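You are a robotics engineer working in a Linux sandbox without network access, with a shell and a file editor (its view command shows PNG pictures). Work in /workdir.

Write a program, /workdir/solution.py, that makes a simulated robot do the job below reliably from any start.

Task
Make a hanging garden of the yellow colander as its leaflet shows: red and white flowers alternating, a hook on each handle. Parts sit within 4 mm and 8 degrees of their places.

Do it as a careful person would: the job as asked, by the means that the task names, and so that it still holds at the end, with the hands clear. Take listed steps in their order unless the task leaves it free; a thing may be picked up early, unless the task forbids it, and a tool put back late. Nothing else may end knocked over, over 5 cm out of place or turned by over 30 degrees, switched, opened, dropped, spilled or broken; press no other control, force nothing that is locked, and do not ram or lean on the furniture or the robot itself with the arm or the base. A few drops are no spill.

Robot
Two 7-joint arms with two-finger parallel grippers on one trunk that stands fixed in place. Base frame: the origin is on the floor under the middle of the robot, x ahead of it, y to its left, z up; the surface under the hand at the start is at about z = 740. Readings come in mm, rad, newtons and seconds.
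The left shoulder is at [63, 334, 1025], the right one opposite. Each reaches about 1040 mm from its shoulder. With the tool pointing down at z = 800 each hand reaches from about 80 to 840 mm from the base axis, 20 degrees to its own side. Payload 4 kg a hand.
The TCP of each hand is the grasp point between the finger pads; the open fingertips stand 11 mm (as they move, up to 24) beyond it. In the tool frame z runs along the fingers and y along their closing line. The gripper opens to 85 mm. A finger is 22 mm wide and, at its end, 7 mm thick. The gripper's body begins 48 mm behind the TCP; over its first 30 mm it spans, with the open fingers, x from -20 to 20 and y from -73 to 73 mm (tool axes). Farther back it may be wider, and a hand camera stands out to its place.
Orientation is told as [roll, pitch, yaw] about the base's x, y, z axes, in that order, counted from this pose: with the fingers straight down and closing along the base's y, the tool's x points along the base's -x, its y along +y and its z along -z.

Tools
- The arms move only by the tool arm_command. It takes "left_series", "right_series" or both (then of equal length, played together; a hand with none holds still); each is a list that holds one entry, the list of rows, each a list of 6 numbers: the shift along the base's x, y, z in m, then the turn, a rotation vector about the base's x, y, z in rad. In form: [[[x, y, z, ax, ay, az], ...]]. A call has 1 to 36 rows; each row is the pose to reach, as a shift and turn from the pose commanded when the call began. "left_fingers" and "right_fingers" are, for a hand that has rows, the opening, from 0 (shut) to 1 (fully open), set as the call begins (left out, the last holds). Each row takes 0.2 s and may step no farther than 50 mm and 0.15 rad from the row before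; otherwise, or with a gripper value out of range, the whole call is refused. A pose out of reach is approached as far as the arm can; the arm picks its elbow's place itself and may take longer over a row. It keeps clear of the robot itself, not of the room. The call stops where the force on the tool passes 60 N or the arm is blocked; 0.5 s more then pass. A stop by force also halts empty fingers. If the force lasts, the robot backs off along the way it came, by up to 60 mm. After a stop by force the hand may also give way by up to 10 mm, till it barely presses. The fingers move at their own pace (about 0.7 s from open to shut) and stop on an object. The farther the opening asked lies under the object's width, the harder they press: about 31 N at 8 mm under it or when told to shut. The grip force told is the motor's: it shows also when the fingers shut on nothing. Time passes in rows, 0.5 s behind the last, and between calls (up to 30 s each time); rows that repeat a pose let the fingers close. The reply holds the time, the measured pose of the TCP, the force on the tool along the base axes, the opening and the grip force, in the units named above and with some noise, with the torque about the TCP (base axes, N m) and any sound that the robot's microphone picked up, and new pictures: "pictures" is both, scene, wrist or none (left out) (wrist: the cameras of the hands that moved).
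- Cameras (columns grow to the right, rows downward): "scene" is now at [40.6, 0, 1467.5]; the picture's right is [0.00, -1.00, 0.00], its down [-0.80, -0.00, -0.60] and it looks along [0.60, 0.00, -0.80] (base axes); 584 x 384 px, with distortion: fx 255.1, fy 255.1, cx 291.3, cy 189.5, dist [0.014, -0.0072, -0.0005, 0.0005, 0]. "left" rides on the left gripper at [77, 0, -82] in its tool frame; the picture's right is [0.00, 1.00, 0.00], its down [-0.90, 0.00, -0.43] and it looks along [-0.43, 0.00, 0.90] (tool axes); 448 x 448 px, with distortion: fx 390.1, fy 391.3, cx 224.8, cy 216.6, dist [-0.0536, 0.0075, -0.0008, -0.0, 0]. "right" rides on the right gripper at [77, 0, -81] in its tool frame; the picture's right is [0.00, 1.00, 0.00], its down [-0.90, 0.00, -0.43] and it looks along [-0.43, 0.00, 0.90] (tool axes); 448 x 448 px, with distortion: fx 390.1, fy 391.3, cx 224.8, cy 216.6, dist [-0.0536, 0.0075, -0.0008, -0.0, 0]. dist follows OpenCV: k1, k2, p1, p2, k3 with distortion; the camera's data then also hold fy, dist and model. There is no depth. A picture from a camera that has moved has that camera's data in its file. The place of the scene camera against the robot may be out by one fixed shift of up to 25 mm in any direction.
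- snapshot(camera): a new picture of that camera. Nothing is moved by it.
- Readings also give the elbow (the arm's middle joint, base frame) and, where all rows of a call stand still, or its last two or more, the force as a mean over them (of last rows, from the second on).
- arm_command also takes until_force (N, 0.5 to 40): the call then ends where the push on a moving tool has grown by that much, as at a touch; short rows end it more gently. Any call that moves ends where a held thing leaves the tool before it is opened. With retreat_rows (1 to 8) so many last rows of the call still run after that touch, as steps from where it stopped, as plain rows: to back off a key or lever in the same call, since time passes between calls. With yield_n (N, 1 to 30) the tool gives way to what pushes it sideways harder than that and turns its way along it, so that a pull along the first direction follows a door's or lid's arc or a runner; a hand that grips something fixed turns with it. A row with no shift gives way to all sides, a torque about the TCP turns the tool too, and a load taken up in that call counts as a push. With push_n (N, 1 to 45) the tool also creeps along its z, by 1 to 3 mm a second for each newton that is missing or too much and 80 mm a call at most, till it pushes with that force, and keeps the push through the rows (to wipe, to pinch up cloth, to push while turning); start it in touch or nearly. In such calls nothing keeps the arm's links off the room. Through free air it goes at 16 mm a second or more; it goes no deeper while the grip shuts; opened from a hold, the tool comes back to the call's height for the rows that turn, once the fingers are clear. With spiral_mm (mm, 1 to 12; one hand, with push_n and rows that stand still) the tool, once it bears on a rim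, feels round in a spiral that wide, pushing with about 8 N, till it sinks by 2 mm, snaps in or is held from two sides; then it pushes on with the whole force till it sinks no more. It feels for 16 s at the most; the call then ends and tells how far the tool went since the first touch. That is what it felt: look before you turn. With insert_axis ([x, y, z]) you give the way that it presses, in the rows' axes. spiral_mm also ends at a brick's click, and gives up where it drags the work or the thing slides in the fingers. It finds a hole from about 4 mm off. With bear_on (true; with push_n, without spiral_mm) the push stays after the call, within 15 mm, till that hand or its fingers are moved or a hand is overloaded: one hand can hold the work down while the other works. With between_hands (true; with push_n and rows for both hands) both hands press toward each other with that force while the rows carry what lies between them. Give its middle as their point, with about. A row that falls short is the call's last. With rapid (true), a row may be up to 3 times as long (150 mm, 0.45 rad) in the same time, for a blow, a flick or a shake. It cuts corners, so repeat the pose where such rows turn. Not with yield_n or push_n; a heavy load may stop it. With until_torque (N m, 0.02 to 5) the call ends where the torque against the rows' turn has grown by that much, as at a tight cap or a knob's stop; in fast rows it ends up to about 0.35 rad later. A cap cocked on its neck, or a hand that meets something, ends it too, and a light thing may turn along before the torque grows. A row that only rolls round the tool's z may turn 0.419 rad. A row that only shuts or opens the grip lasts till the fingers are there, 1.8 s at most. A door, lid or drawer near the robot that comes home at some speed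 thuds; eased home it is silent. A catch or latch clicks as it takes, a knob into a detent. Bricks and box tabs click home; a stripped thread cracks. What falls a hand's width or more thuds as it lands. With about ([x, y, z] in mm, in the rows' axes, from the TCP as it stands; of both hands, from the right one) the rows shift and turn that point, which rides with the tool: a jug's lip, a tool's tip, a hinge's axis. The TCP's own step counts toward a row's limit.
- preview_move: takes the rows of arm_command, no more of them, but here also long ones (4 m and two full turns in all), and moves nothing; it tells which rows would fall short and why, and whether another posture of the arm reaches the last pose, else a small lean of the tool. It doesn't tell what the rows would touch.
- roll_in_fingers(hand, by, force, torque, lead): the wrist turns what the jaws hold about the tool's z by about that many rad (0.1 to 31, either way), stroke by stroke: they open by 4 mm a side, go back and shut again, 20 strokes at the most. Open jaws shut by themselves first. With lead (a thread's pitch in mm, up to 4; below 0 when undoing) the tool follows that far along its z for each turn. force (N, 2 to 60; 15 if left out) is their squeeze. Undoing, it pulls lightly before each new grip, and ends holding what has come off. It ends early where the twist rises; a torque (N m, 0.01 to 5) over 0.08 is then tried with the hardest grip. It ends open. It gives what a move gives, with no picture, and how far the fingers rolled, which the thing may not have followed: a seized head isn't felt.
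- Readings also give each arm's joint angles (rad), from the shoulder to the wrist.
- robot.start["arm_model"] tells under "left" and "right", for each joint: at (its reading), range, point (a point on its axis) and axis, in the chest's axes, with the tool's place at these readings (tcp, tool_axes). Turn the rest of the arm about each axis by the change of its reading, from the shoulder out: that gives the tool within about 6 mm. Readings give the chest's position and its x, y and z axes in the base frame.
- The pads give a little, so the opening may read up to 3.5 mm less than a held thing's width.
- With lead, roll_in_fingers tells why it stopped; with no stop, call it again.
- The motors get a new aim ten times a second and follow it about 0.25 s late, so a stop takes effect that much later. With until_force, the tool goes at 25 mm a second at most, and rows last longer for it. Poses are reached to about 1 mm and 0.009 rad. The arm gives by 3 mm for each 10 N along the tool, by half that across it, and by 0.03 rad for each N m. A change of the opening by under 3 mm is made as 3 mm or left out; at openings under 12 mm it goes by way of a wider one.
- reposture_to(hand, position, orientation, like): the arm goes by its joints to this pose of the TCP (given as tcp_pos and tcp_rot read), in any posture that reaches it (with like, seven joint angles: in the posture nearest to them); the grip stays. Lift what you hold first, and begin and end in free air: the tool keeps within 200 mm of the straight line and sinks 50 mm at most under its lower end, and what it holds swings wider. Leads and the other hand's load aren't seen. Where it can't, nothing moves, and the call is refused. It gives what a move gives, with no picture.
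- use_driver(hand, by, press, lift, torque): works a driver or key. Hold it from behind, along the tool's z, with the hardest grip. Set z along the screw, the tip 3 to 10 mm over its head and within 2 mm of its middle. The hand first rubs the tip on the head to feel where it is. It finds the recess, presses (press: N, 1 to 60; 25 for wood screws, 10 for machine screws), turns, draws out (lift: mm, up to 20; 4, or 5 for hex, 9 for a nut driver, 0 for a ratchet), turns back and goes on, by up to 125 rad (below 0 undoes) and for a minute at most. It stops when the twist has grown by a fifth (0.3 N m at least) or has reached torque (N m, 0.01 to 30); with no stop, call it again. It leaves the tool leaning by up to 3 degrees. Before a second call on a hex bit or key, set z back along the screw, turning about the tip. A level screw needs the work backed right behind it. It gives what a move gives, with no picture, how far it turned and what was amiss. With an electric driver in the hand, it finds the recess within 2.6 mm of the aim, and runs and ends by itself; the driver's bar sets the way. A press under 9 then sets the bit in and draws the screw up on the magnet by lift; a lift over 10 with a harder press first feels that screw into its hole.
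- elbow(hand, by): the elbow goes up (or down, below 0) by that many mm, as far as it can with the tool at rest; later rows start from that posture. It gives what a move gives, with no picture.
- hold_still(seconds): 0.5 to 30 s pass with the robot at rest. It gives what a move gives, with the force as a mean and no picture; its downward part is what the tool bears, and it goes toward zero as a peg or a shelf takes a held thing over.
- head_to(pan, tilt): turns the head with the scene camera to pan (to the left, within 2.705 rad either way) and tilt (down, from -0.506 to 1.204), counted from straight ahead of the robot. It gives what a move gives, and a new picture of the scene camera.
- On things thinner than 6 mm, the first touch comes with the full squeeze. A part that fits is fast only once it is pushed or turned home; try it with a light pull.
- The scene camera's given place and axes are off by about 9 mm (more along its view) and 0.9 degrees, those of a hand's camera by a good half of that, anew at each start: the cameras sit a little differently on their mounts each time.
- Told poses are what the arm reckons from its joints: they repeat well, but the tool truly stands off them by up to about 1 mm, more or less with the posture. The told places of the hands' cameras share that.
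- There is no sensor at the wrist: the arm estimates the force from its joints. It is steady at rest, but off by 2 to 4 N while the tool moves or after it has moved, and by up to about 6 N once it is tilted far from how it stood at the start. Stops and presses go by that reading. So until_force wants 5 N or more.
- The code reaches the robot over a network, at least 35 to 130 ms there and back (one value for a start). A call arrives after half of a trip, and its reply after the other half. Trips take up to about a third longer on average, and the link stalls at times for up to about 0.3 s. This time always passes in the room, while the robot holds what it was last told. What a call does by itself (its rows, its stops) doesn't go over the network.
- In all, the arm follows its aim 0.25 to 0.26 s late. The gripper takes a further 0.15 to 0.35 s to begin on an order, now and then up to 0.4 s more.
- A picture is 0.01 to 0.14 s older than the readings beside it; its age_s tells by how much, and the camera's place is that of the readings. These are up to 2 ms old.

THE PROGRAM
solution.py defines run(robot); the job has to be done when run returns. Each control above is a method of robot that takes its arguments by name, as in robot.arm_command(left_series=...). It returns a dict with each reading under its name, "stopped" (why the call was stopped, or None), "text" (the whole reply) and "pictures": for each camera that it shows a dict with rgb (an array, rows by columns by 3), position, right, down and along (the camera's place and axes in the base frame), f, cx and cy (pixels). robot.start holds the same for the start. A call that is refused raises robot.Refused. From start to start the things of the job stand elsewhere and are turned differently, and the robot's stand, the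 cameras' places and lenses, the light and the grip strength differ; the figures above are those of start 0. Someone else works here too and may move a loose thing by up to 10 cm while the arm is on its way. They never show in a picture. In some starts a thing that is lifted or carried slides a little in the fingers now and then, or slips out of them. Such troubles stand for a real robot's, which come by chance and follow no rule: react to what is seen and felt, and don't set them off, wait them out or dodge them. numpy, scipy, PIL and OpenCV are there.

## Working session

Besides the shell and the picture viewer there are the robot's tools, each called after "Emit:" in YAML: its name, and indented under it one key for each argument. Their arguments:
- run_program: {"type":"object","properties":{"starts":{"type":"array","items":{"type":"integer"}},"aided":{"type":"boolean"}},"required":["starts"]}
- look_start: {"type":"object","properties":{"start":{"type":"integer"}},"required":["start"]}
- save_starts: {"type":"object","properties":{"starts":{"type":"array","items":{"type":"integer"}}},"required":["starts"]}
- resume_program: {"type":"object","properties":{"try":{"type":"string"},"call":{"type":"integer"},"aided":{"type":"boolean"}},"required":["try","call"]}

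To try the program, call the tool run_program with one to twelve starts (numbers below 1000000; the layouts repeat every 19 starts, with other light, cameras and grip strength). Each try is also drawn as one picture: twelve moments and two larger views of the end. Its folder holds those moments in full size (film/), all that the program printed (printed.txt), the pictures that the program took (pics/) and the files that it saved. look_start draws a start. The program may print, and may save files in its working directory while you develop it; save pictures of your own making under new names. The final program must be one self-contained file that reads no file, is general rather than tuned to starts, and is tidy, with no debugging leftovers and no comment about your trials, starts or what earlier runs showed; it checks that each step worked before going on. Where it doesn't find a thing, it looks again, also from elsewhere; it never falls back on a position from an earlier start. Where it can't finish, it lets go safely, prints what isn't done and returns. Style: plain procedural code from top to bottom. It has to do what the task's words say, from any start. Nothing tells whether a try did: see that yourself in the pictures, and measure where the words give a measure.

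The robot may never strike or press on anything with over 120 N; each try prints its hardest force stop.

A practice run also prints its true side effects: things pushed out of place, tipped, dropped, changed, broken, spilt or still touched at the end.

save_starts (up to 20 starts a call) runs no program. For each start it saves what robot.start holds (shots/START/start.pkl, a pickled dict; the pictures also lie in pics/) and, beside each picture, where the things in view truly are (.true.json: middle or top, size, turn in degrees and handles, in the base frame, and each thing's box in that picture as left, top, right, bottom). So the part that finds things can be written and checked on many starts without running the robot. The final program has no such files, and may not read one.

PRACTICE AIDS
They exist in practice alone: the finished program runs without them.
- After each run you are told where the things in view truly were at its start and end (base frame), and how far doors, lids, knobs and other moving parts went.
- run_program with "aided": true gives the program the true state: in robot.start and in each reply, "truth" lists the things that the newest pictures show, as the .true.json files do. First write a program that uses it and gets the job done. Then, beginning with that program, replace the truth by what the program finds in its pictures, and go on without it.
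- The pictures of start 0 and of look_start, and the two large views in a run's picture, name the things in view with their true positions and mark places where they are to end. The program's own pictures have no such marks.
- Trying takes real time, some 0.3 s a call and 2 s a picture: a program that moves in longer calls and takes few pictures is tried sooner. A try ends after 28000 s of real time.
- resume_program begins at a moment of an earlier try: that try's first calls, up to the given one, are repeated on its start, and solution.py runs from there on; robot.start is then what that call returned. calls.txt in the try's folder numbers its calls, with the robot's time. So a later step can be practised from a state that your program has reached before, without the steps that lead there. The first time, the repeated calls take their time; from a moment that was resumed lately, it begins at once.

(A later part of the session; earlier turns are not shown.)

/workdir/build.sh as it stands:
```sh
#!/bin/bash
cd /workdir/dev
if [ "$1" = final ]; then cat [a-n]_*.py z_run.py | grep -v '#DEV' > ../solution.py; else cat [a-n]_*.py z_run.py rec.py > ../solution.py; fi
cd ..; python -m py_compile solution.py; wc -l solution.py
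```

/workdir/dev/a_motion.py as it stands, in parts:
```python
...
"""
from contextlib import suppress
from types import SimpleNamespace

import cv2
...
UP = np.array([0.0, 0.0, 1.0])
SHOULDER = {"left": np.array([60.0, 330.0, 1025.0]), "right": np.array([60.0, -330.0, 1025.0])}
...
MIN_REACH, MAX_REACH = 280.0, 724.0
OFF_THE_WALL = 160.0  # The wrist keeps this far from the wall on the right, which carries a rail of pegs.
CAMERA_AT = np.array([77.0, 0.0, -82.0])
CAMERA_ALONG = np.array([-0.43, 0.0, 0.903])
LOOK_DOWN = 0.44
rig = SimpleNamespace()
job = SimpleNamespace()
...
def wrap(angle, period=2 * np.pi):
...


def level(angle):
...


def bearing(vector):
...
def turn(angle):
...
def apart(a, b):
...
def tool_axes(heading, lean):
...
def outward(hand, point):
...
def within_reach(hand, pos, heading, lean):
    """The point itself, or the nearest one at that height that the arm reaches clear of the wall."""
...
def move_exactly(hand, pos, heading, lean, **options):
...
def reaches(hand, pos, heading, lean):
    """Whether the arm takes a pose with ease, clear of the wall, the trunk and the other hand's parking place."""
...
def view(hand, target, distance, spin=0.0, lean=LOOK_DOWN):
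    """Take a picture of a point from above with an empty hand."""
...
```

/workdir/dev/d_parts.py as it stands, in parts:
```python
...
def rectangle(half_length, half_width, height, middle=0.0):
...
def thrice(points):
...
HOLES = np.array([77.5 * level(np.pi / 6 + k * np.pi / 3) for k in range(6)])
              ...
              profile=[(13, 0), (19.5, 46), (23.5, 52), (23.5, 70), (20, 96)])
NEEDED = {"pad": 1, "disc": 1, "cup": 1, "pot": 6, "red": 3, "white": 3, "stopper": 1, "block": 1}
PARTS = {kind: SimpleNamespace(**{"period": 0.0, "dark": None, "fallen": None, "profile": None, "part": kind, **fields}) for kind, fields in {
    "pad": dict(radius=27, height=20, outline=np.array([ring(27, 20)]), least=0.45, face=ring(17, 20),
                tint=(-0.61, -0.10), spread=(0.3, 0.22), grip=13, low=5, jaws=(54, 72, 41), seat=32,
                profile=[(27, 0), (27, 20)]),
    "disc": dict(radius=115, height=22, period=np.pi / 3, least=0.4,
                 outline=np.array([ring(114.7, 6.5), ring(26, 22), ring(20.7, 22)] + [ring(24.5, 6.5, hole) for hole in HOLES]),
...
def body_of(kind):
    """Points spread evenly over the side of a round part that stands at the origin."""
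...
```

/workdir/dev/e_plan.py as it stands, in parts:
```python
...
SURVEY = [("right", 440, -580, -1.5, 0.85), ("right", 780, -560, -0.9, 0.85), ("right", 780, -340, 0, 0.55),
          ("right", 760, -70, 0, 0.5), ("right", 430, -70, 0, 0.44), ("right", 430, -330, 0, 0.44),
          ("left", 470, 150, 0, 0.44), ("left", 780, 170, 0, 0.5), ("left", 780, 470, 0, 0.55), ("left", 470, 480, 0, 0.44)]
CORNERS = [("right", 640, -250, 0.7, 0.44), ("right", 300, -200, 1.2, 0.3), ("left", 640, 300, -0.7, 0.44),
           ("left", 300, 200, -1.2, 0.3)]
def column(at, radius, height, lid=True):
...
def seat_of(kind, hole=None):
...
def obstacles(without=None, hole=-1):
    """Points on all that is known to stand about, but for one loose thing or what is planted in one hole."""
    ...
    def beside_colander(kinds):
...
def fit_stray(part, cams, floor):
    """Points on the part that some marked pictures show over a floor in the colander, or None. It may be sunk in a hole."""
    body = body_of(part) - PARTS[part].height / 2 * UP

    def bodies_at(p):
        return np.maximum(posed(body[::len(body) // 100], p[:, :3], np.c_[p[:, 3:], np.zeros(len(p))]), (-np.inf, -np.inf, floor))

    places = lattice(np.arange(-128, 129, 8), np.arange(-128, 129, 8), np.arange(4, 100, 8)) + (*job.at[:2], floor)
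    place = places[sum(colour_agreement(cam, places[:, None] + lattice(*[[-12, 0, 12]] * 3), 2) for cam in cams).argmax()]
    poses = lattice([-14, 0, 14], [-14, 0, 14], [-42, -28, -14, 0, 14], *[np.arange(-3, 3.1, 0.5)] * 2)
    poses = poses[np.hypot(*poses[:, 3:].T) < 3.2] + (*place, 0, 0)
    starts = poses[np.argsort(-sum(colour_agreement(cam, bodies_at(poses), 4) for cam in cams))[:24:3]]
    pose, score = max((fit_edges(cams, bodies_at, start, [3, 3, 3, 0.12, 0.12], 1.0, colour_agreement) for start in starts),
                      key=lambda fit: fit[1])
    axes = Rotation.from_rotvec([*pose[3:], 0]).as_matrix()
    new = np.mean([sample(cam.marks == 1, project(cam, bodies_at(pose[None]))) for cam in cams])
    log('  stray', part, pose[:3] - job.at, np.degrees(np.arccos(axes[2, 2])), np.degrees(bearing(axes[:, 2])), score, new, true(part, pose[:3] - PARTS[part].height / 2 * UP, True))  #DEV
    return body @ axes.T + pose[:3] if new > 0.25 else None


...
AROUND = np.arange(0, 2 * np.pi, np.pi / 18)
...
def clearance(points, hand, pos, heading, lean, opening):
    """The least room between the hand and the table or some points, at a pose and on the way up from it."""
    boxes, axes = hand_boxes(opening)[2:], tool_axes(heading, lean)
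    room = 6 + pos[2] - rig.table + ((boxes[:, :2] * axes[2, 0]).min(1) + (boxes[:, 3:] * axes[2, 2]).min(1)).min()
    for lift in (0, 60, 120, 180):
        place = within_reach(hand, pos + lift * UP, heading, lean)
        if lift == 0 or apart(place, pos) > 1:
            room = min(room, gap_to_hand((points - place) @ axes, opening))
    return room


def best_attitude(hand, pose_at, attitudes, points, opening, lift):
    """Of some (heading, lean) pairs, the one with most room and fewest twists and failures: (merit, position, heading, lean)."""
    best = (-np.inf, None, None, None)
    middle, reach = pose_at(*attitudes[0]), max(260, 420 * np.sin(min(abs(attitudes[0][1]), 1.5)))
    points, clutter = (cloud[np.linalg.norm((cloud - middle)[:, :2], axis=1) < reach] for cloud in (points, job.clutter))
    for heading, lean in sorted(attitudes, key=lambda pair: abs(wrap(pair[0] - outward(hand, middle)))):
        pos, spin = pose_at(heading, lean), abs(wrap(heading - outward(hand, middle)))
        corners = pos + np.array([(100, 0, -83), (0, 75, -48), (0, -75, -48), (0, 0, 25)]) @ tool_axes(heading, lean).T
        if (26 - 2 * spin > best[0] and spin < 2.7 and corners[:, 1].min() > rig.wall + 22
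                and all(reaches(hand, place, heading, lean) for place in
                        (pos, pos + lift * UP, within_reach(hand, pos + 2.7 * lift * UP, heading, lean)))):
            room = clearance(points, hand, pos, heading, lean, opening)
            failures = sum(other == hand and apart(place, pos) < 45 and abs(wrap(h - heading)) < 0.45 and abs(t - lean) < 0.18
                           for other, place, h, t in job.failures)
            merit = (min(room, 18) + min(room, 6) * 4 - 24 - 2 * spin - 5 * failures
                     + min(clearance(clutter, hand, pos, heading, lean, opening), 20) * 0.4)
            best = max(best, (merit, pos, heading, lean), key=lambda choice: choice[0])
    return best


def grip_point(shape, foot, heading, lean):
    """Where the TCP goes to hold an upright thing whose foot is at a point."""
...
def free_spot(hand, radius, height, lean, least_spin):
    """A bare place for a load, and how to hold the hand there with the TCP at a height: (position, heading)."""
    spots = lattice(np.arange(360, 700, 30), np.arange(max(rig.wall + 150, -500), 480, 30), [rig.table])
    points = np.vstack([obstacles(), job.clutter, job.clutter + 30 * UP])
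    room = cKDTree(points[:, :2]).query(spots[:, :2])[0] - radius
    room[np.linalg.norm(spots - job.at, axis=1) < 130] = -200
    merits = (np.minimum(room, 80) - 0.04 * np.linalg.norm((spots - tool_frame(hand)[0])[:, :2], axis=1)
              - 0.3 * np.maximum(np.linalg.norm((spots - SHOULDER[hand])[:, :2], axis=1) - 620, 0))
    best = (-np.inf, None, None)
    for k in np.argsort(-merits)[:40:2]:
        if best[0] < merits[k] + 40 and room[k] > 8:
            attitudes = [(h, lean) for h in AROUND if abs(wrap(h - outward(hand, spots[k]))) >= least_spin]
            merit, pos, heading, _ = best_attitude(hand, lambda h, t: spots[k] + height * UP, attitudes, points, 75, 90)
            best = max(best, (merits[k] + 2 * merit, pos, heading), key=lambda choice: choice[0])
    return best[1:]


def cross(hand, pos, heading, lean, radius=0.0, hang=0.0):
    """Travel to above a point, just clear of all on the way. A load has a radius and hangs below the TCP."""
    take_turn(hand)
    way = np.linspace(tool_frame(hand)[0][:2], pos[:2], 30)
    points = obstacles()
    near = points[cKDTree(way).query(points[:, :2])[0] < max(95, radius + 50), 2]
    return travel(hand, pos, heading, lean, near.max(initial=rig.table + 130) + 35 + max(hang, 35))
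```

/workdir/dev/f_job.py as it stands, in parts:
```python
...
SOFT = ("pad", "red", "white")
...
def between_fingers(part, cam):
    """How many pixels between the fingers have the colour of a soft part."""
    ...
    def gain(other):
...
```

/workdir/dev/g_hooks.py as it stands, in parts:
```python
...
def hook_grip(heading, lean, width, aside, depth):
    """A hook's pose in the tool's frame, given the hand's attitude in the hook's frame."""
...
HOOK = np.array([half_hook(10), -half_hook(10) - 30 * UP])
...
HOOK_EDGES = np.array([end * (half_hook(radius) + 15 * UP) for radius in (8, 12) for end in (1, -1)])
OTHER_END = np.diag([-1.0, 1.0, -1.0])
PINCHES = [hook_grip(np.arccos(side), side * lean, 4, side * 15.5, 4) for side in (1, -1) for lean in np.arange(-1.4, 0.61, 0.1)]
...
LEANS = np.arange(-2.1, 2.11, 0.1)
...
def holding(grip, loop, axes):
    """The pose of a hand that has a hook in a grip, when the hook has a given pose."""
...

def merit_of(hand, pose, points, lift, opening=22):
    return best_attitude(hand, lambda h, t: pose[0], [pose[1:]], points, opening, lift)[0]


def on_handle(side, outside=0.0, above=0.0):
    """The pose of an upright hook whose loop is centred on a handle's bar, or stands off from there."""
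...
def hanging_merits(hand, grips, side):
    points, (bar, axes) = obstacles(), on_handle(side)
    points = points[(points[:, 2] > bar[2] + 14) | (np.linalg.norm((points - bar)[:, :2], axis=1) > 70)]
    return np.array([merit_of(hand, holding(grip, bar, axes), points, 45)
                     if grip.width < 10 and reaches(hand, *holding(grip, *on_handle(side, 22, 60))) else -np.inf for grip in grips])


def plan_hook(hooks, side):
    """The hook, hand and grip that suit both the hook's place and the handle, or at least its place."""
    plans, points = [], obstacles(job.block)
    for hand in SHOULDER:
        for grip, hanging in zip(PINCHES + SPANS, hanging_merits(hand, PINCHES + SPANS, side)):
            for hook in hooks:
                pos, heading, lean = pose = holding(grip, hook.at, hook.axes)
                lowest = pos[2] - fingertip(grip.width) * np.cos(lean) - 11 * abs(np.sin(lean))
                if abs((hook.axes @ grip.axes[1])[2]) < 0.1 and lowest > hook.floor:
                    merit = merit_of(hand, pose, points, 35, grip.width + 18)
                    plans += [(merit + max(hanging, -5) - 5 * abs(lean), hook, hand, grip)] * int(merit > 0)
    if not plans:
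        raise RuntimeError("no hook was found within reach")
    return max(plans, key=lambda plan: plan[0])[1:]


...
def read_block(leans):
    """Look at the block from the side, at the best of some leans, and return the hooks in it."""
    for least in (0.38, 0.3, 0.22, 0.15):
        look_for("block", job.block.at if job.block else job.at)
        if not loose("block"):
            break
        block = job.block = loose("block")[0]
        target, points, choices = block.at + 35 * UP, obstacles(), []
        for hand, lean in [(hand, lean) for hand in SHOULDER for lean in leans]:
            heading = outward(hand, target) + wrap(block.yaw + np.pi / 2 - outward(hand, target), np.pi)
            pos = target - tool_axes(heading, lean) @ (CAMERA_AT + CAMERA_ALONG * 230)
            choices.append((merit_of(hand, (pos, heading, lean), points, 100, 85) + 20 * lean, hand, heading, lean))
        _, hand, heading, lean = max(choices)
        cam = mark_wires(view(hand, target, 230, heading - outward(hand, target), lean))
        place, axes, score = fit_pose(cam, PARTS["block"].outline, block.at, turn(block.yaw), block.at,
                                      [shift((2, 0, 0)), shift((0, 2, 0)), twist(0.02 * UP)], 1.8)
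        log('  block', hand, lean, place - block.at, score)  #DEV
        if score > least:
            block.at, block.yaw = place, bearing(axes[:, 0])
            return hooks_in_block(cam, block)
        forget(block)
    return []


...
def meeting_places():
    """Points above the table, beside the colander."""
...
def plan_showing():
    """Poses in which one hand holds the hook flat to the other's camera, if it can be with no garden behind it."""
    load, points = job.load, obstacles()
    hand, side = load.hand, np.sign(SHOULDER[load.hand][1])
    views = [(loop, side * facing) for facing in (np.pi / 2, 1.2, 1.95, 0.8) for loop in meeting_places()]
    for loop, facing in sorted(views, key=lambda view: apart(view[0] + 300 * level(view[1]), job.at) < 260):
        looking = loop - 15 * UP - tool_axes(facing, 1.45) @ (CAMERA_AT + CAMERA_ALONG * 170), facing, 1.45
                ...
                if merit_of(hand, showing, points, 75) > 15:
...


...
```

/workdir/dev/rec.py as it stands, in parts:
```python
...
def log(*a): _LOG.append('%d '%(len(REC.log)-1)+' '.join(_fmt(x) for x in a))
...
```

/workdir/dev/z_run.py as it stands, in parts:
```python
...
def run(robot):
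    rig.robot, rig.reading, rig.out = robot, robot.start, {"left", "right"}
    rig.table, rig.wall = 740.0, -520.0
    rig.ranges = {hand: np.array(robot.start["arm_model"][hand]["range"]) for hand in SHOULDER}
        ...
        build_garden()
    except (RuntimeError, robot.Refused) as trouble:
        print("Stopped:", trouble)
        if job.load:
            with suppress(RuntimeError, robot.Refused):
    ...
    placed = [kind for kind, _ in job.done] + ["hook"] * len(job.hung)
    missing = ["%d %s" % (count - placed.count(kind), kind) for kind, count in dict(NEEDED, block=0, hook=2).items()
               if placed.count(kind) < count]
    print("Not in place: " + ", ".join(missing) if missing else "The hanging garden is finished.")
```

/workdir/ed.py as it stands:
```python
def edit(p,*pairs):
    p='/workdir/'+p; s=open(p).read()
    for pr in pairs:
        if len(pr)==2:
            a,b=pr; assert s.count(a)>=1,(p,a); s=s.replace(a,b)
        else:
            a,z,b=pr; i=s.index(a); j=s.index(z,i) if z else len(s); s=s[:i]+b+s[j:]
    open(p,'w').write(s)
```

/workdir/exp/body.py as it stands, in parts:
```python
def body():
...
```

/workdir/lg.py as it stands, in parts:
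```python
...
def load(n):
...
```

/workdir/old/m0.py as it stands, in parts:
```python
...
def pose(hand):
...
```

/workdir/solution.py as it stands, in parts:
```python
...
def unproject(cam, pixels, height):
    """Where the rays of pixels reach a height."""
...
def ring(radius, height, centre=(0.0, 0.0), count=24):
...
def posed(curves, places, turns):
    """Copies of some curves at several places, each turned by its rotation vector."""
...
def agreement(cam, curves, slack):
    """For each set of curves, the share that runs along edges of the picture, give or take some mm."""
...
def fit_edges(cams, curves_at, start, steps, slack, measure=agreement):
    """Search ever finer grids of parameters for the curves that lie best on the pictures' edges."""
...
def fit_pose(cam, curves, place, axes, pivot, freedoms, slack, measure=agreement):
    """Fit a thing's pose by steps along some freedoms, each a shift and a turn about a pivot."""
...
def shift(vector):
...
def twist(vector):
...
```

```bash
cd /workdir; python - <<'E'
L=open('solution.py').read().split('\n')
for i,l in enumerate(L):
    if len(l)>125: print(i+1,len(l),l)
E
```

```text
132 127     count = int(max(1, np.ceil(np.linalg.norm(pos - pos0) / step), np.ceil(np.hypot(heading - heading0, lean - lean0) / 0.11)))
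188 126     for leg in np.vstack([np.linspace(a, b, int(max(np.linalg.norm((b - a)[:3]) / 300, *abs(b - a)[3:] / (2.2, 0.9))) + 2)[1:]
479 130                               + [np.ravel(errors[:1] * np.repeat([0.04, 30], 3)), np.ravel(errors[1:] * np.repeat([0.4, 150], 3)),
539 130 FLOWER = dict(radius=25, height=96, period=2 * np.pi / 3, least=0.4, outline=thrice(ring(12.1, 87, (11.7, 0), 42)[np.r_[-12:12]]),
543 142 PARTS = {kind: SimpleNamespace(**{"period": 0.0, "dark": None, "fallen": None, "profile": None, "part": kind, **fields}) for kind, fields in {
548 128                  outline=np.array([ring(114.7, 6.5), ring(26, 22), ring(20.7, 22)] + [ring(24.5, 6.5, hole) for hole in HOLES]),
552 127                 dark=ring(9, 80, count=8), tint=(0.03, -0.08), spread=(0.1, 0.14), grip=73, low=63, jaws=(50, 68, 41), seat=84,
563 132                   outline=np.vstack([rectangle(65, 18, 24), rectangle(13, 2.7, 24, 32.5)[::2], rectangle(13, 2.7, 24, -32.5)[::2]]),
580 142     return np.vstack([ring(np.interp(z, heights, radii), z, count=17) for z in np.linspace(0, heights[-1], heights[-1].astype(int) // 3 + 1)])
587 135     body, outline, face, dark = (None if points is None else points @ axes.T + foot for points in (body_of(kind), outline, face, dark))
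720 132     return [column(seat_of(kind, k), PARTS[kind].radius, PARTS[kind].height) for kind, k in job.done if k != hole and kind in kinds]
736 130     found += [thing for thing in beside_colander([kind for kind, shape in PARTS.items() if shape.fallen and shape.part == sought])
739 131         job.loose = [old for old in job.loose if apart(old.at, thing.at) > 36 + 40 * (old.kind == thing.kind in ("disc", "block"))]
801 132     for stop in [(hand, x, y, outward(hand, (x, y)), LOOK_DOWN)] + sorted(SURVEY + CORNERS, key=lambda stop: apart(stop[1:], near)):
835 130         return np.maximum(posed(body[::len(body) // 100], p[:, :3], np.c_[p[:, 3:], np.zeros(len(p))]), (-np.inf, -np.inf, floor))
898 129     """Of some (heading, lean) pairs, the one with most room and fewest twists and failures: (merit, position, heading, lean)."""
909 126             failures = sum(other == hand and apart(place, pos) < 45 and abs(wrap(h - heading)) < 0.45 and abs(t - lean) < 0.18
948 130     for hand, side, lean in [(hand, side, lean) for hand in SHOULDER for side in (1, -1) for lean in np.arange(-0.45, 0.96, 0.1)]:
980 128                 merit, *pose = best_attitude(hand, lambda h, t: spot + (beyond - 22) * tool_axes(h, t)[:, 2], attitudes, points,
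1096 130         if clearance(obstacles(thing), hand, grip_point(shape, thing.at, *attitude), *attitude, opened) < 4 < plan.take_merit - 8:
1130 126     if between_fingers(part, cam) < load.colour / 4 if part in SOFT else rig.reading[load.hand + "_opening"] < load.width - 4:
1216 129         turned = heading + (load.kind == "disc") * wrap(job.yaw - bearing(tool_axes(heading, lean) @ load.axes[:, 0]), np.pi / 3)
1254 153     freedoms = [shift((1.5, 0, 0)), shift((0, 1.5, 0))] + [shift(2 * UP)] * (shape.seat < 91 or kind == "disc") + [twist(0.03 * UP)] * (shape.period > 0)
1255 142     place, axes, score = fit_pose(cam, shape.outline, rough.at if rough else seat, turn(rough.yaw if rough else job.yaw), seat, freedoms, 1.2)
1289 129     near = [(gain(other), other) for other in job.loose if 0 < apart(other.at, thing.at) < 190 and PARTS[other.kind].radius < 50]
1315 142     """Bring one part to its seat, of which there may be a picture. A fallen one is stood up first, and one that sits badly is taken again."""
1379 129 PINCHES = [hook_grip(np.arccos(side), side * lean, 4, side * 15.5, 4) for side in (1, -1) for lean in np.arange(-1.4, 0.61, 0.1)]
1406 132                      if grip.width < 10 and reaches(hand, *holding(grip, *on_handle(side, 22, 60))) else -np.inf for grip in grips])
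1477 144     spots = np.unique(np.round(unproject(cam, np.vstack([pixels, [[224, 224]]]), rig.table + 2) / 3), axis=0) * (3, 3, 0) + (rig.table + 2) * UP
1478 139     spots = np.vstack([spots[(np.abs(spots[:, 0] - 600) < 360) & (spots[:, 1] > rig.wall + 15) & (spots[:, 1] < job.at[1] + 420)], job.at])
1480 126     starts = [spots[agreement(cam, spots[:, None, None] + (HOOK[:, ::2] + 15 * UP) @ axes.T, 1.5).argmax()] for axes in turns]
1495 129         hooks = [SimpleNamespace(at=middle + 15 * end[:, 2], axes=end, floor=rig.table - 2, marks=(HOOK_EDGES - 15 * UP) @ end.T)
1513 128     if cross(hand, goal, heading, lean) or move_exactly(hand, within_reach(hand, goal + 50 * UP, heading, lean), heading, lean):
1551 126             choices = [(axes[2, 2] - 0.2 * abs(lean - 0.2) - 0.2 * abs(wrap(heading + 0.8 * side)), holding(load, loop, axes))
1552 127                        for heading in facing + AROUND[::9] for lean in LEANS for axes in [tool_axes(heading, lean) @ load.axes]
1589 131     merits = np.maximum(hanging_merits(taker, PINCHES, side), 0) + np.minimum(rooms, 14) - [5 * abs(grip.lean) for grip in PINCHES]
1590 138     upright = [axes for axes in (tool_axes(heading, lean) @ load.axes for heading in AROUND for lean in LEANS) if abs(axes[2, 1]) < 0.055]
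1598 137         for axes, loop in [(axes, loop) for axes in sorted(upright, key=ease)[:-25:-1] if ease(axes) > 0.1 for loop in meeting_places()]:
1666 127     place, _, score = fit_pose(cam, HOOK[:1], loop, axes, loop, [shift(3 * axes[:, 1]), twist(0.05 * UP)], 1.5, wire_agreement)
```

```bash
cd /workdir; python - <<'E'
from ed import edit
edit('dev/a_motion.py',
('''    count = int(max(1, np.ceil(np.linalg.norm(pos - pos0) / step), np.ceil(np.hypot(heading - heading0, lean - lean0) / 0.11)))
''','''    count = int(np.ceil(max(1, np.linalg.norm(pos - pos0) / step, np.hypot(heading - heading0, lean - lean0) / 0.11)))
'''),
('''    for leg in np.vstack([np.linspace(a, b, int(max(np.linalg.norm((b - a)[:3]) / 300, *abs(b - a)[3:] / (2.2, 0.9))) + 2)[1:]
                          for a, b in zip(stops, stops[1:])]):
''','''    legs = [np.linspace(a, b, int(max(np.linalg.norm((b - a)[:3]) / 300, *abs(b - a)[3:] / (2.2, 0.9))) + 2)[1:]
            for a, b in zip(stops, stops[1:])]
    for leg in np.vstack(legs):
'''),
('''OFF_THE_WALL = 160.0  # The wrist keeps this far from the wall on the right, which carries a rail of pegs.
''','''OFF_THE_WALL = 160.0  # The wrist keeps this far from the wall on the right, which carries a rail of pegs.
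UNSEEN_WALL = -520.0  # As long as that wall has not been seen, the arms keep in as if it stood this near.
'''))
edit('dev/c_colander.py',
('''                              + [np.ravel(errors[:1] * np.repeat([0.04, 30], 3)), np.ravel(errors[1:] * np.repeat([0.4, 150], 3)),
                                 [0 if free else 2 * (p[2] - rig.table)]])
''','''                              + [np.ravel(errors[:1] * np.repeat([0.04, 30], 3)),
                                 np.ravel(errors[1:] * np.repeat([0.4, 150], 3)), [0 if free else 2 * (p[2] - rig.table)]])
'''))
edit('dev/d_parts.py',
('''FLOWER = dict(radius=25''','''NEEDED = {''','''FLOWER = dict(radius=25, height=96, period=2 * np.pi / 3, least=0.4, grip=70, low=55, jaws=(46, 64, 44), seat=94,
              outline=thrice(ring(12.1, 87, (11.7, 0), 42)[np.r_[-12:12]]),
              face=thrice(ring(6, 90, (12, 0), 8)).reshape(-1, 3),
              profile=[(13, 0), (19.5, 46), (23.5, 52), (23.5, 70), (20, 96)])
PLAIN = dict(period=0.0, dark=None, fallen=None, profile=None)
'''),
('''PARTS = {kind: SimpleNamespace(**{"period": 0.0, "dark": None, "fallen": None, "profile": None, "part": kind, **fields}) for kind, fields in {
''','''PARTS = {kind: SimpleNamespace(**dict(PLAIN, part=kind, **fields)) for kind, fields in {
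'''),
('''                 outline=np.array([ring(114.7, 6.5), ring(26, 22), ring(20.7, 22)] + [ring(24.5, 6.5, hole) for hole in HOLES]),
''','''                 outline=np.array([ring(114.7, 6.5), ring(26, 22), ring(20.7, 22)] + [ring(24.5, 6.5, at) for at in HOLES]),
'''),
('''                dark=ring(9, 80, count=8), tint=(0.03, -0.08), spread=(0.1, 0.14), grip=73, low=63, jaws=(50, 68, 41), seat=84,
                profile=[(19.5, 0), (19.5, 62), (25, 63), (25, 80)]),
''','''                dark=ring(9, 80, count=8), tint=(0.03, -0.08), spread=(0.1, 0.14), grip=73, low=63, jaws=(50, 68, 41),
                seat=84, profile=[(19.5, 0), (19.5, 62), (25, 63), (25, 80)]),
'''),
('''                  outline=np.vstack([rectangle(65, 18, 24), rectangle(13, 2.7, 24, 32.5)[::2], rectangle(13, 2.7, 24, -32.5)[::2]]),
''','''                  outline=np.vstack([rectangle(65, 18, 24)] + [rectangle(13, 2.7, 24, slot)[::2] for slot in (32.5, -32.5)]),
'''),
('''    return np.vstack([ring(np.interp(z, heights, radii), z, count=17) for z in np.linspace(0, heights[-1], heights[-1].astype(int) // 3 + 1)])
''','''    levels = np.linspace(0, heights[-1], int(heights[-1]) // 3 + 1)
    return np.vstack([ring(np.interp(z, heights, radii), z, count=17) for z in levels])
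'''),
('''    body, outline, face, dark = (None if points is None else points @ axes.T + foot for points in (body_of(kind), outline, face, dark))
''','''    body, outline, face, dark = (None if points is None else points @ axes.T + foot
                                 for points in (body_of(kind), outline, face, dark))
'''))
edit('dev/e_plan.py',
('''    return [column(seat_of(kind, k), PARTS[kind].radius, PARTS[kind].height) for kind, k in job.done if k != hole and kind in kinds]
''','''    return [column(seat_of(kind, k), PARTS[kind].radius, PARTS[kind].height)
            for kind, k in job.done if k != hole and kind in kinds]
'''),
('''    found += [thing for thing in beside_colander([kind for kind, shape in PARTS.items() if shape.fallen and shape.part == sought])
              if all(apart(thing.at, other.at) > 36 for other in found)]
''','''    fallen = beside_colander([kind for kind, shape in PARTS.items() if shape.fallen and shape.part == sought])
    found += [thing for thing in fallen if all(apart(thing.at, other.at) > 36 for other in found)]
'''),
('''        job.loose = [old for old in job.loose if apart(old.at, thing.at) > 36 + 40 * (old.kind == thing.kind in ("disc", "block"))]
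''','''        large = thing.kind in ("disc", "block")
        job.loose = [old for old in job.loose if apart(old.at, thing.at) > (76 if large and old.kind == thing.kind else 36)]
'''),
('''    for stop in [(hand, x, y, outward(hand, (x, y)), LOOK_DOWN)] + sorted(SURVEY + CORNERS, key=lambda stop: apart(stop[1:], near)):
''','''    elsewhere = sorted(SURVEY + CORNERS, key=lambda stop: apart(stop[1:], near))
    for stop in [(hand, x, y, outward(hand, (x, y)), LOOK_DOWN)] + elsewhere:
'''),
('''        return np.maximum(posed(body[::len(body) // 100], p[:, :3], np.c_[p[:, 3:], np.zeros(len(p))]), (-np.inf, -np.inf, floor))
''','''        bodies = posed(body[::len(body) // 100], p[:, :3], np.c_[p[:, 3:], np.zeros(len(p))])
        return np.maximum(bodies, (-np.inf, -np.inf, floor))
'''),
('''    pose, score = max((fit_edges(cams, bodies_at, start, [3, 3, 3, 0.12, 0.12], 1.0, colour_agreement) for start in starts),
                      key=lambda fit: fit[1])
''','''    pose, _ = max((fit_edges(cams, bodies_at, start, [3, 3, 3, 0.12, 0.12], 1.0, colour_agreement) for start in starts),
                  key=lambda fit: fit[1])
'''),
('''np.degrees(bearing(axes[:, 2])), score, new,''','''np.degrees(bearing(axes[:, 2])), _, new,'''),
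('''    for lift in (0, 60, 120, 180):
        place = within_reach(hand, pos + lift * UP, heading, lean)
        if lift == 0 or apart(place, pos) > 1:
''','''    for higher in (0, 60, 120, 180):
        place = within_reach(hand, pos + higher * UP, heading, lean)
        if higher == 0 or apart(place, pos) > 1:
'''),
('''def best_attitude(hand, pose_at, attitudes, points, opening, lift):
    """Of some (heading, lean) pairs, the one with most room and fewest twists and failures: (merit, position, heading, lean)."""
''','''def best_attitude(hand, pose_at, attitudes, points, opening, headroom):
    """Of some (heading, lean) pairs, the one with most room and fewest twists and failures.

    Returns its merit, and the hand's position, heading and lean.
    """
'''),
('''(pos, pos + lift * UP, within_reach(hand, pos + 2.7 * lift * UP, heading, lean)))):''','''(pos, pos + headroom * UP, within_reach(hand, pos + 2.7 * headroom * UP, heading, lean)))):'''),
('''            failures = sum(other == hand and apart(place, pos) < 45 and abs(wrap(h - heading)) < 0.45 and abs(t - lean) < 0.18
                           for other, place, h, t in job.failures)
''','''            failures = sum(apart(place, pos) < 45 and abs(wrap(h - heading)) < 0.45 and abs(t - lean) < 0.18
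                           for other, place, h, t in job.failures if other == hand)
'''),
('''    for hand, side, lean in [(hand, side, lean) for hand in SHOULDER for side in (1, -1) for lean in np.arange(-0.45, 0.96, 0.1)]:
''','''    for hand, side, lean in product(SHOULDER, (1, -1), np.arange(-0.45, 0.96, 0.1)):
'''),
('''                merit, *pose = best_attitude(hand, lambda h, t: spot + (beyond - 22) * tool_axes(h, t)[:, 2], attitudes, points,
                                             opening, 60) if attitudes else [-np.inf]
''','''                merit, *pose = best_attitude(hand, lambda h, t: spot + (beyond - 22) * tool_axes(h, t)[:, 2], attitudes,
                                             points, opening, 60) if attitudes else [-np.inf]
'''),
('''lambda h, t: spots[k] + height * UP''','''lambda *_: spots[k] + height * UP'''),
('''def cross(hand, pos, heading, lean, radius=0.0, hang=0.0):''','''def cross(hand, pos, heading, lean, radius=0.0, below=0.0):'''),
('''max(hang, 35))''','''max(below, 35))'''))
edit('dev/a_motion.py',('''from contextlib import suppress
''','''from contextlib import suppress
from itertools import product
'''))
edit('dev/f_job.py',
('''        if clearance(obstacles(thing), hand, grip_point(shape, thing.at, *attitude), *attitude, opened) < 4 < plan.take_merit - 8:
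''','''        room = clearance(obstacles(thing), hand, grip_point(shape, thing.at, *attitude), *attitude, opened)
        if room < 4 and plan.take_merit > 12:
'''),
('''    if between_fingers(part, cam) < load.colour / 4 if part in SOFT else rig.reading[load.hand + "_opening"] < load.width - 4:
''','''    narrow = rig.reading[load.hand + "_opening"] < load.width - 4
    if between_fingers(part, cam) < load.colour / 4 if part in SOFT else narrow:
'''),
('''        turned = heading + (load.kind == "disc") * wrap(job.yaw - bearing(tool_axes(heading, lean) @ load.axes[:, 0]), np.pi / 3)
''','''        skew = wrap(bearing(tool_axes(heading, lean) @ load.axes[:, 0]) - job.yaw, np.pi / 3)
        turned = heading - skew if load.kind == "disc" else heading
'''),
('''    freedoms = [shift((1.5, 0, 0)), shift((0, 1.5, 0))] + [shift(2 * UP)] * (shape.seat < 91 or kind == "disc") + [twist(0.03 * UP)] * (shape.period > 0)
    place, axes, score = fit_pose(cam, shape.outline, rough.at if rough else seat, turn(rough.yaw if rough else job.yaw), seat, freedoms, 1.2)
''','''    freedoms = ([shift((1.5, 0, 0)), shift((0, 1.5, 0))] + [shift(2 * UP)] * (kind in ("pad", "disc", "cup", "pot"))
                + [twist(0.03 * UP)] * (shape.period > 0))
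    start, yaw = (rough.at, rough.yaw) if rough else (seat, job.yaw)
    place, axes, score = fit_pose(cam, shape.outline, start, turn(yaw), seat, freedoms, 1.2)
'''),
('''    near = [(gain(other), other) for other in job.loose if 0 < apart(other.at, thing.at) < 190 and PARTS[other.kind].radius < 50]
    merit, blocker = max(near, key=lambda pair: pair[0], default=(0, None))
''','''    near = [other for other in job.loose if 0 < apart(other.at, thing.at) < 190 and PARTS[other.kind].radius < 50]
    merit, blocker = max(((gain(other), other) for other in near), key=lambda pair: pair[0], default=(0, None))
'''),
('''    """Bring one part to its seat, of which there may be a picture. A fallen one is stood up first, and one that sits badly is taken again."""
''','''    """Bring one part to its seat, of which there may be a picture, and check it there.

    A fallen part is stood up first, and one that sits badly is taken again.
    """
'''))
edit('dev/g_hooks.py',
('''PINCHES = [hook_grip(np.arccos(side), side * lean, 4, side * 15.5, 4) for side in (1, -1) for lean in np.arange(-1.4, 0.61, 0.1)]
''','''PINCHES = [hook_grip(np.arccos(side), side * lean, 4, side * 15.5, 4)
           for side in (1, -1) for lean in np.arange(-1.4, 0.61, 0.1)]
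'''),
('''def merit_of(hand, pose, points, lift, opening=22):
    return best_attitude(hand, lambda h, t: pose[0], [pose[1:]], points, opening, lift)[0]
''','''def merit_of(hand, pose, points, headroom, opening=22):
    return best_attitude(hand, lambda *_: pose[0], [pose[1:]], points, opening, headroom)[0]
'''),
('''    return np.array([merit_of(hand, holding(grip, bar, axes), points, 45)
                     if grip.width < 10 and reaches(hand, *holding(grip, *on_handle(side, 22, 60))) else -np.inf for grip in grips])
''','''    return np.array([merit_of(hand, holding(grip, bar, axes), points, 45)
                     if grip.width < 10 and reaches(hand, *holding(grip, *on_handle(side, 22, 60))) else -np.inf
                     for grip in grips])
'''),
('''                pos, heading, lean = pose = holding(grip, hook.at, hook.axes)
''','''                pos, _, lean = pose = holding(grip, hook.at, hook.axes)
'''),
('''    spots = np.unique(np.round(unproject(cam, np.vstack([pixels, [[224, 224]]]), rig.table + 2) / 3), axis=0) * (3, 3, 0) + (rig.table + 2) * UP
    spots = np.vstack([spots[(np.abs(spots[:, 0] - 600) < 360) & (spots[:, 1] > rig.wall + 15) & (spots[:, 1] < job.at[1] + 420)], job.at])
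''','''    spots = unproject(cam, np.vstack([pixels, [[224, 224]]]), rig.table + 2)
    spots = np.unique(np.round(spots / 3), axis=0) * (3, 3, 0) + (rig.table + 2) * UP
    on_table = (np.abs(spots[:, 0] - 600) < 360) & (spots[:, 1] > rig.wall + 15) & (spots[:, 1] < job.at[1] + 420)
    spots = np.vstack([spots[on_table], job.at])
'''),
('''    starts = [spots[agreement(cam, spots[:, None, None] + (HOOK[:, ::2] + 15 * UP) @ axes.T, 1.5).argmax()] for axes in turns]
''','''    wire = HOOK[:, ::2] + 15 * UP
    starts = [spots[agreement(cam, spots[:, None, None] + wire @ axes.T, 1.5).argmax()] for axes in turns]
'''),
('''        hooks = [SimpleNamespace(at=middle + 15 * end[:, 2], axes=end, floor=rig.table - 2, marks=(HOOK_EDGES - 15 * UP) @ end.T)
                 for end in (axes, axes @ OTHER_END) if score > 0.4]
''','''        hooks = [SimpleNamespace(at=middle + 15 * end[:, 2], axes=end, floor=rig.table - 2,
                                 marks=(HOOK_EDGES - 15 * UP) @ end.T) for end in (axes, axes @ OTHER_END) if score > 0.4]
'''),
('''    if cross(hand, goal, heading, lean) or move_exactly(hand, within_reach(hand, goal + 50 * UP, heading, lean), heading, lean):
''','''    above = within_reach(hand, goal + 50 * UP, heading, lean)
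    if cross(hand, goal, heading, lean) or move_exactly(hand, above, heading, lean):
'''),
('''key=lambda view: apart(view[0] + 300 * level(view[1]), job.at) < 260):''','''key=lambda pair: apart(pair[0] + 300 * level(pair[1]), job.at) < 260):'''),
('''            choices = [(axes[2, 2] - 0.2 * abs(lean - 0.2) - 0.2 * abs(wrap(heading + 0.8 * side)), holding(load, loop, axes))
                       for heading in facing + AROUND[::9] for lean in LEANS for axes in [tool_axes(heading, lean) @ load.axes]
                       if abs(axes[:, 1] @ level(facing)) > 0.98 and abs(axes[2, 2]) > 0.7]
''','''            choices = []
            for heading, lean in product(facing + AROUND[::9], LEANS):
                axes = tool_axes(heading, lean) @ load.axes
                if abs(axes[:, 1] @ level(facing)) > 0.98 and abs(axes[2, 2]) > 0.7:
                    ease = axes[2, 2] - 0.2 * abs(lean - 0.2) - 0.2 * abs(wrap(heading + 0.8 * side))
                    choices.append((ease, holding(load, loop, axes)))
'''),
('''    merits = np.maximum(hanging_merits(taker, PINCHES, side), 0) + np.minimum(rooms, 14) - [5 * abs(grip.lean) for grip in PINCHES]
    upright = [axes for axes in (tool_axes(heading, lean) @ load.axes for heading in AROUND for lean in LEANS) if abs(axes[2, 1]) < 0.055]
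''','''    merits = (np.maximum(hanging_merits(taker, PINCHES, side), 0) + np.minimum(rooms, 14)
              - [5 * abs(grip.lean) for grip in PINCHES])
    turns = [tool_axes(*attitude) @ load.axes for attitude in product(AROUND, LEANS)]
    upright = [axes for axes in turns if abs(axes[2, 1]) < 0.055]
'''),
('''        for axes, loop in [(axes, loop) for axes in sorted(upright, key=ease)[:-25:-1] if ease(axes) > 0.1 for loop in meeting_places()]:
''','''        easiest = [axes for axes in sorted(upright, key=ease)[:-25:-1] if ease(axes) > 0.1]
        for axes, loop in product(easiest, meeting_places()):
'''),
('''    place, _, score = fit_pose(cam, HOOK[:1], loop, axes, loop, [shift(3 * axes[:, 1]), twist(0.05 * UP)], 1.5, wire_agreement)
''','''    freedoms = [shift(3 * axes[:, 1]), twist(0.05 * UP)]
    place, _, score = fit_pose(cam, HOOK[:1], loop, axes, loop, freedoms, 1.5, wire_agreement)
'''),
('''        for hand, lean in [(hand, lean) for hand in SHOULDER for lean in leans]:
''','''        for hand, lean in product(SHOULDER, leans):
'''))
edit('dev/z_run.py',
('''740.0, -520.0''','''740.0, UNSEEN_WALL'''),
('''    missing = ["%d''','''    lacking = ["%d'''),
('''", ".join(missing) if missing else''','''", ".join(lacking) if lacking else'''))
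E
./build.sh final; python lint.py 125; grep -n "def edit" -A22 ed.py | head -30; grep -n "NEEDED = " solution.py
```

```text
1803 solution.py
long []
1:def edit(p,*pairs):
2-    p='/workdir/'+p; s=open(p).read()
3-    for pr in pairs:
4-        if len(pr)==2:
5-            a,b=pr; assert s.count(a)>=1,(p,a); s=s.replace(a,b)
6-        else:
7-            a,z,b=pr; i=s.index(a); j=s.index(z,i) if z else len(s); s=s[:i]+b+s[j:]
8-    open(p,'w').write(s)
547:NEEDED = {"pad": 1, "disc": 1, "cup": 1, "pot": 6, "red": 3, "white": 3, "stopper": 1, "block": 1}
```

```bash
cd /workdir; python - <<'E'
from ed import edit
edit('dev/z_run.py',
('''    except (RuntimeError, robot.Refused) as trouble:
        print("Stopped:", trouble)
''','''    except Exception as trouble:
        print("Stopped:", trouble)
        log(_tb.format_exc())  #DEV
'''))
E
./build.sh
```

```text
1886 solution.py
```

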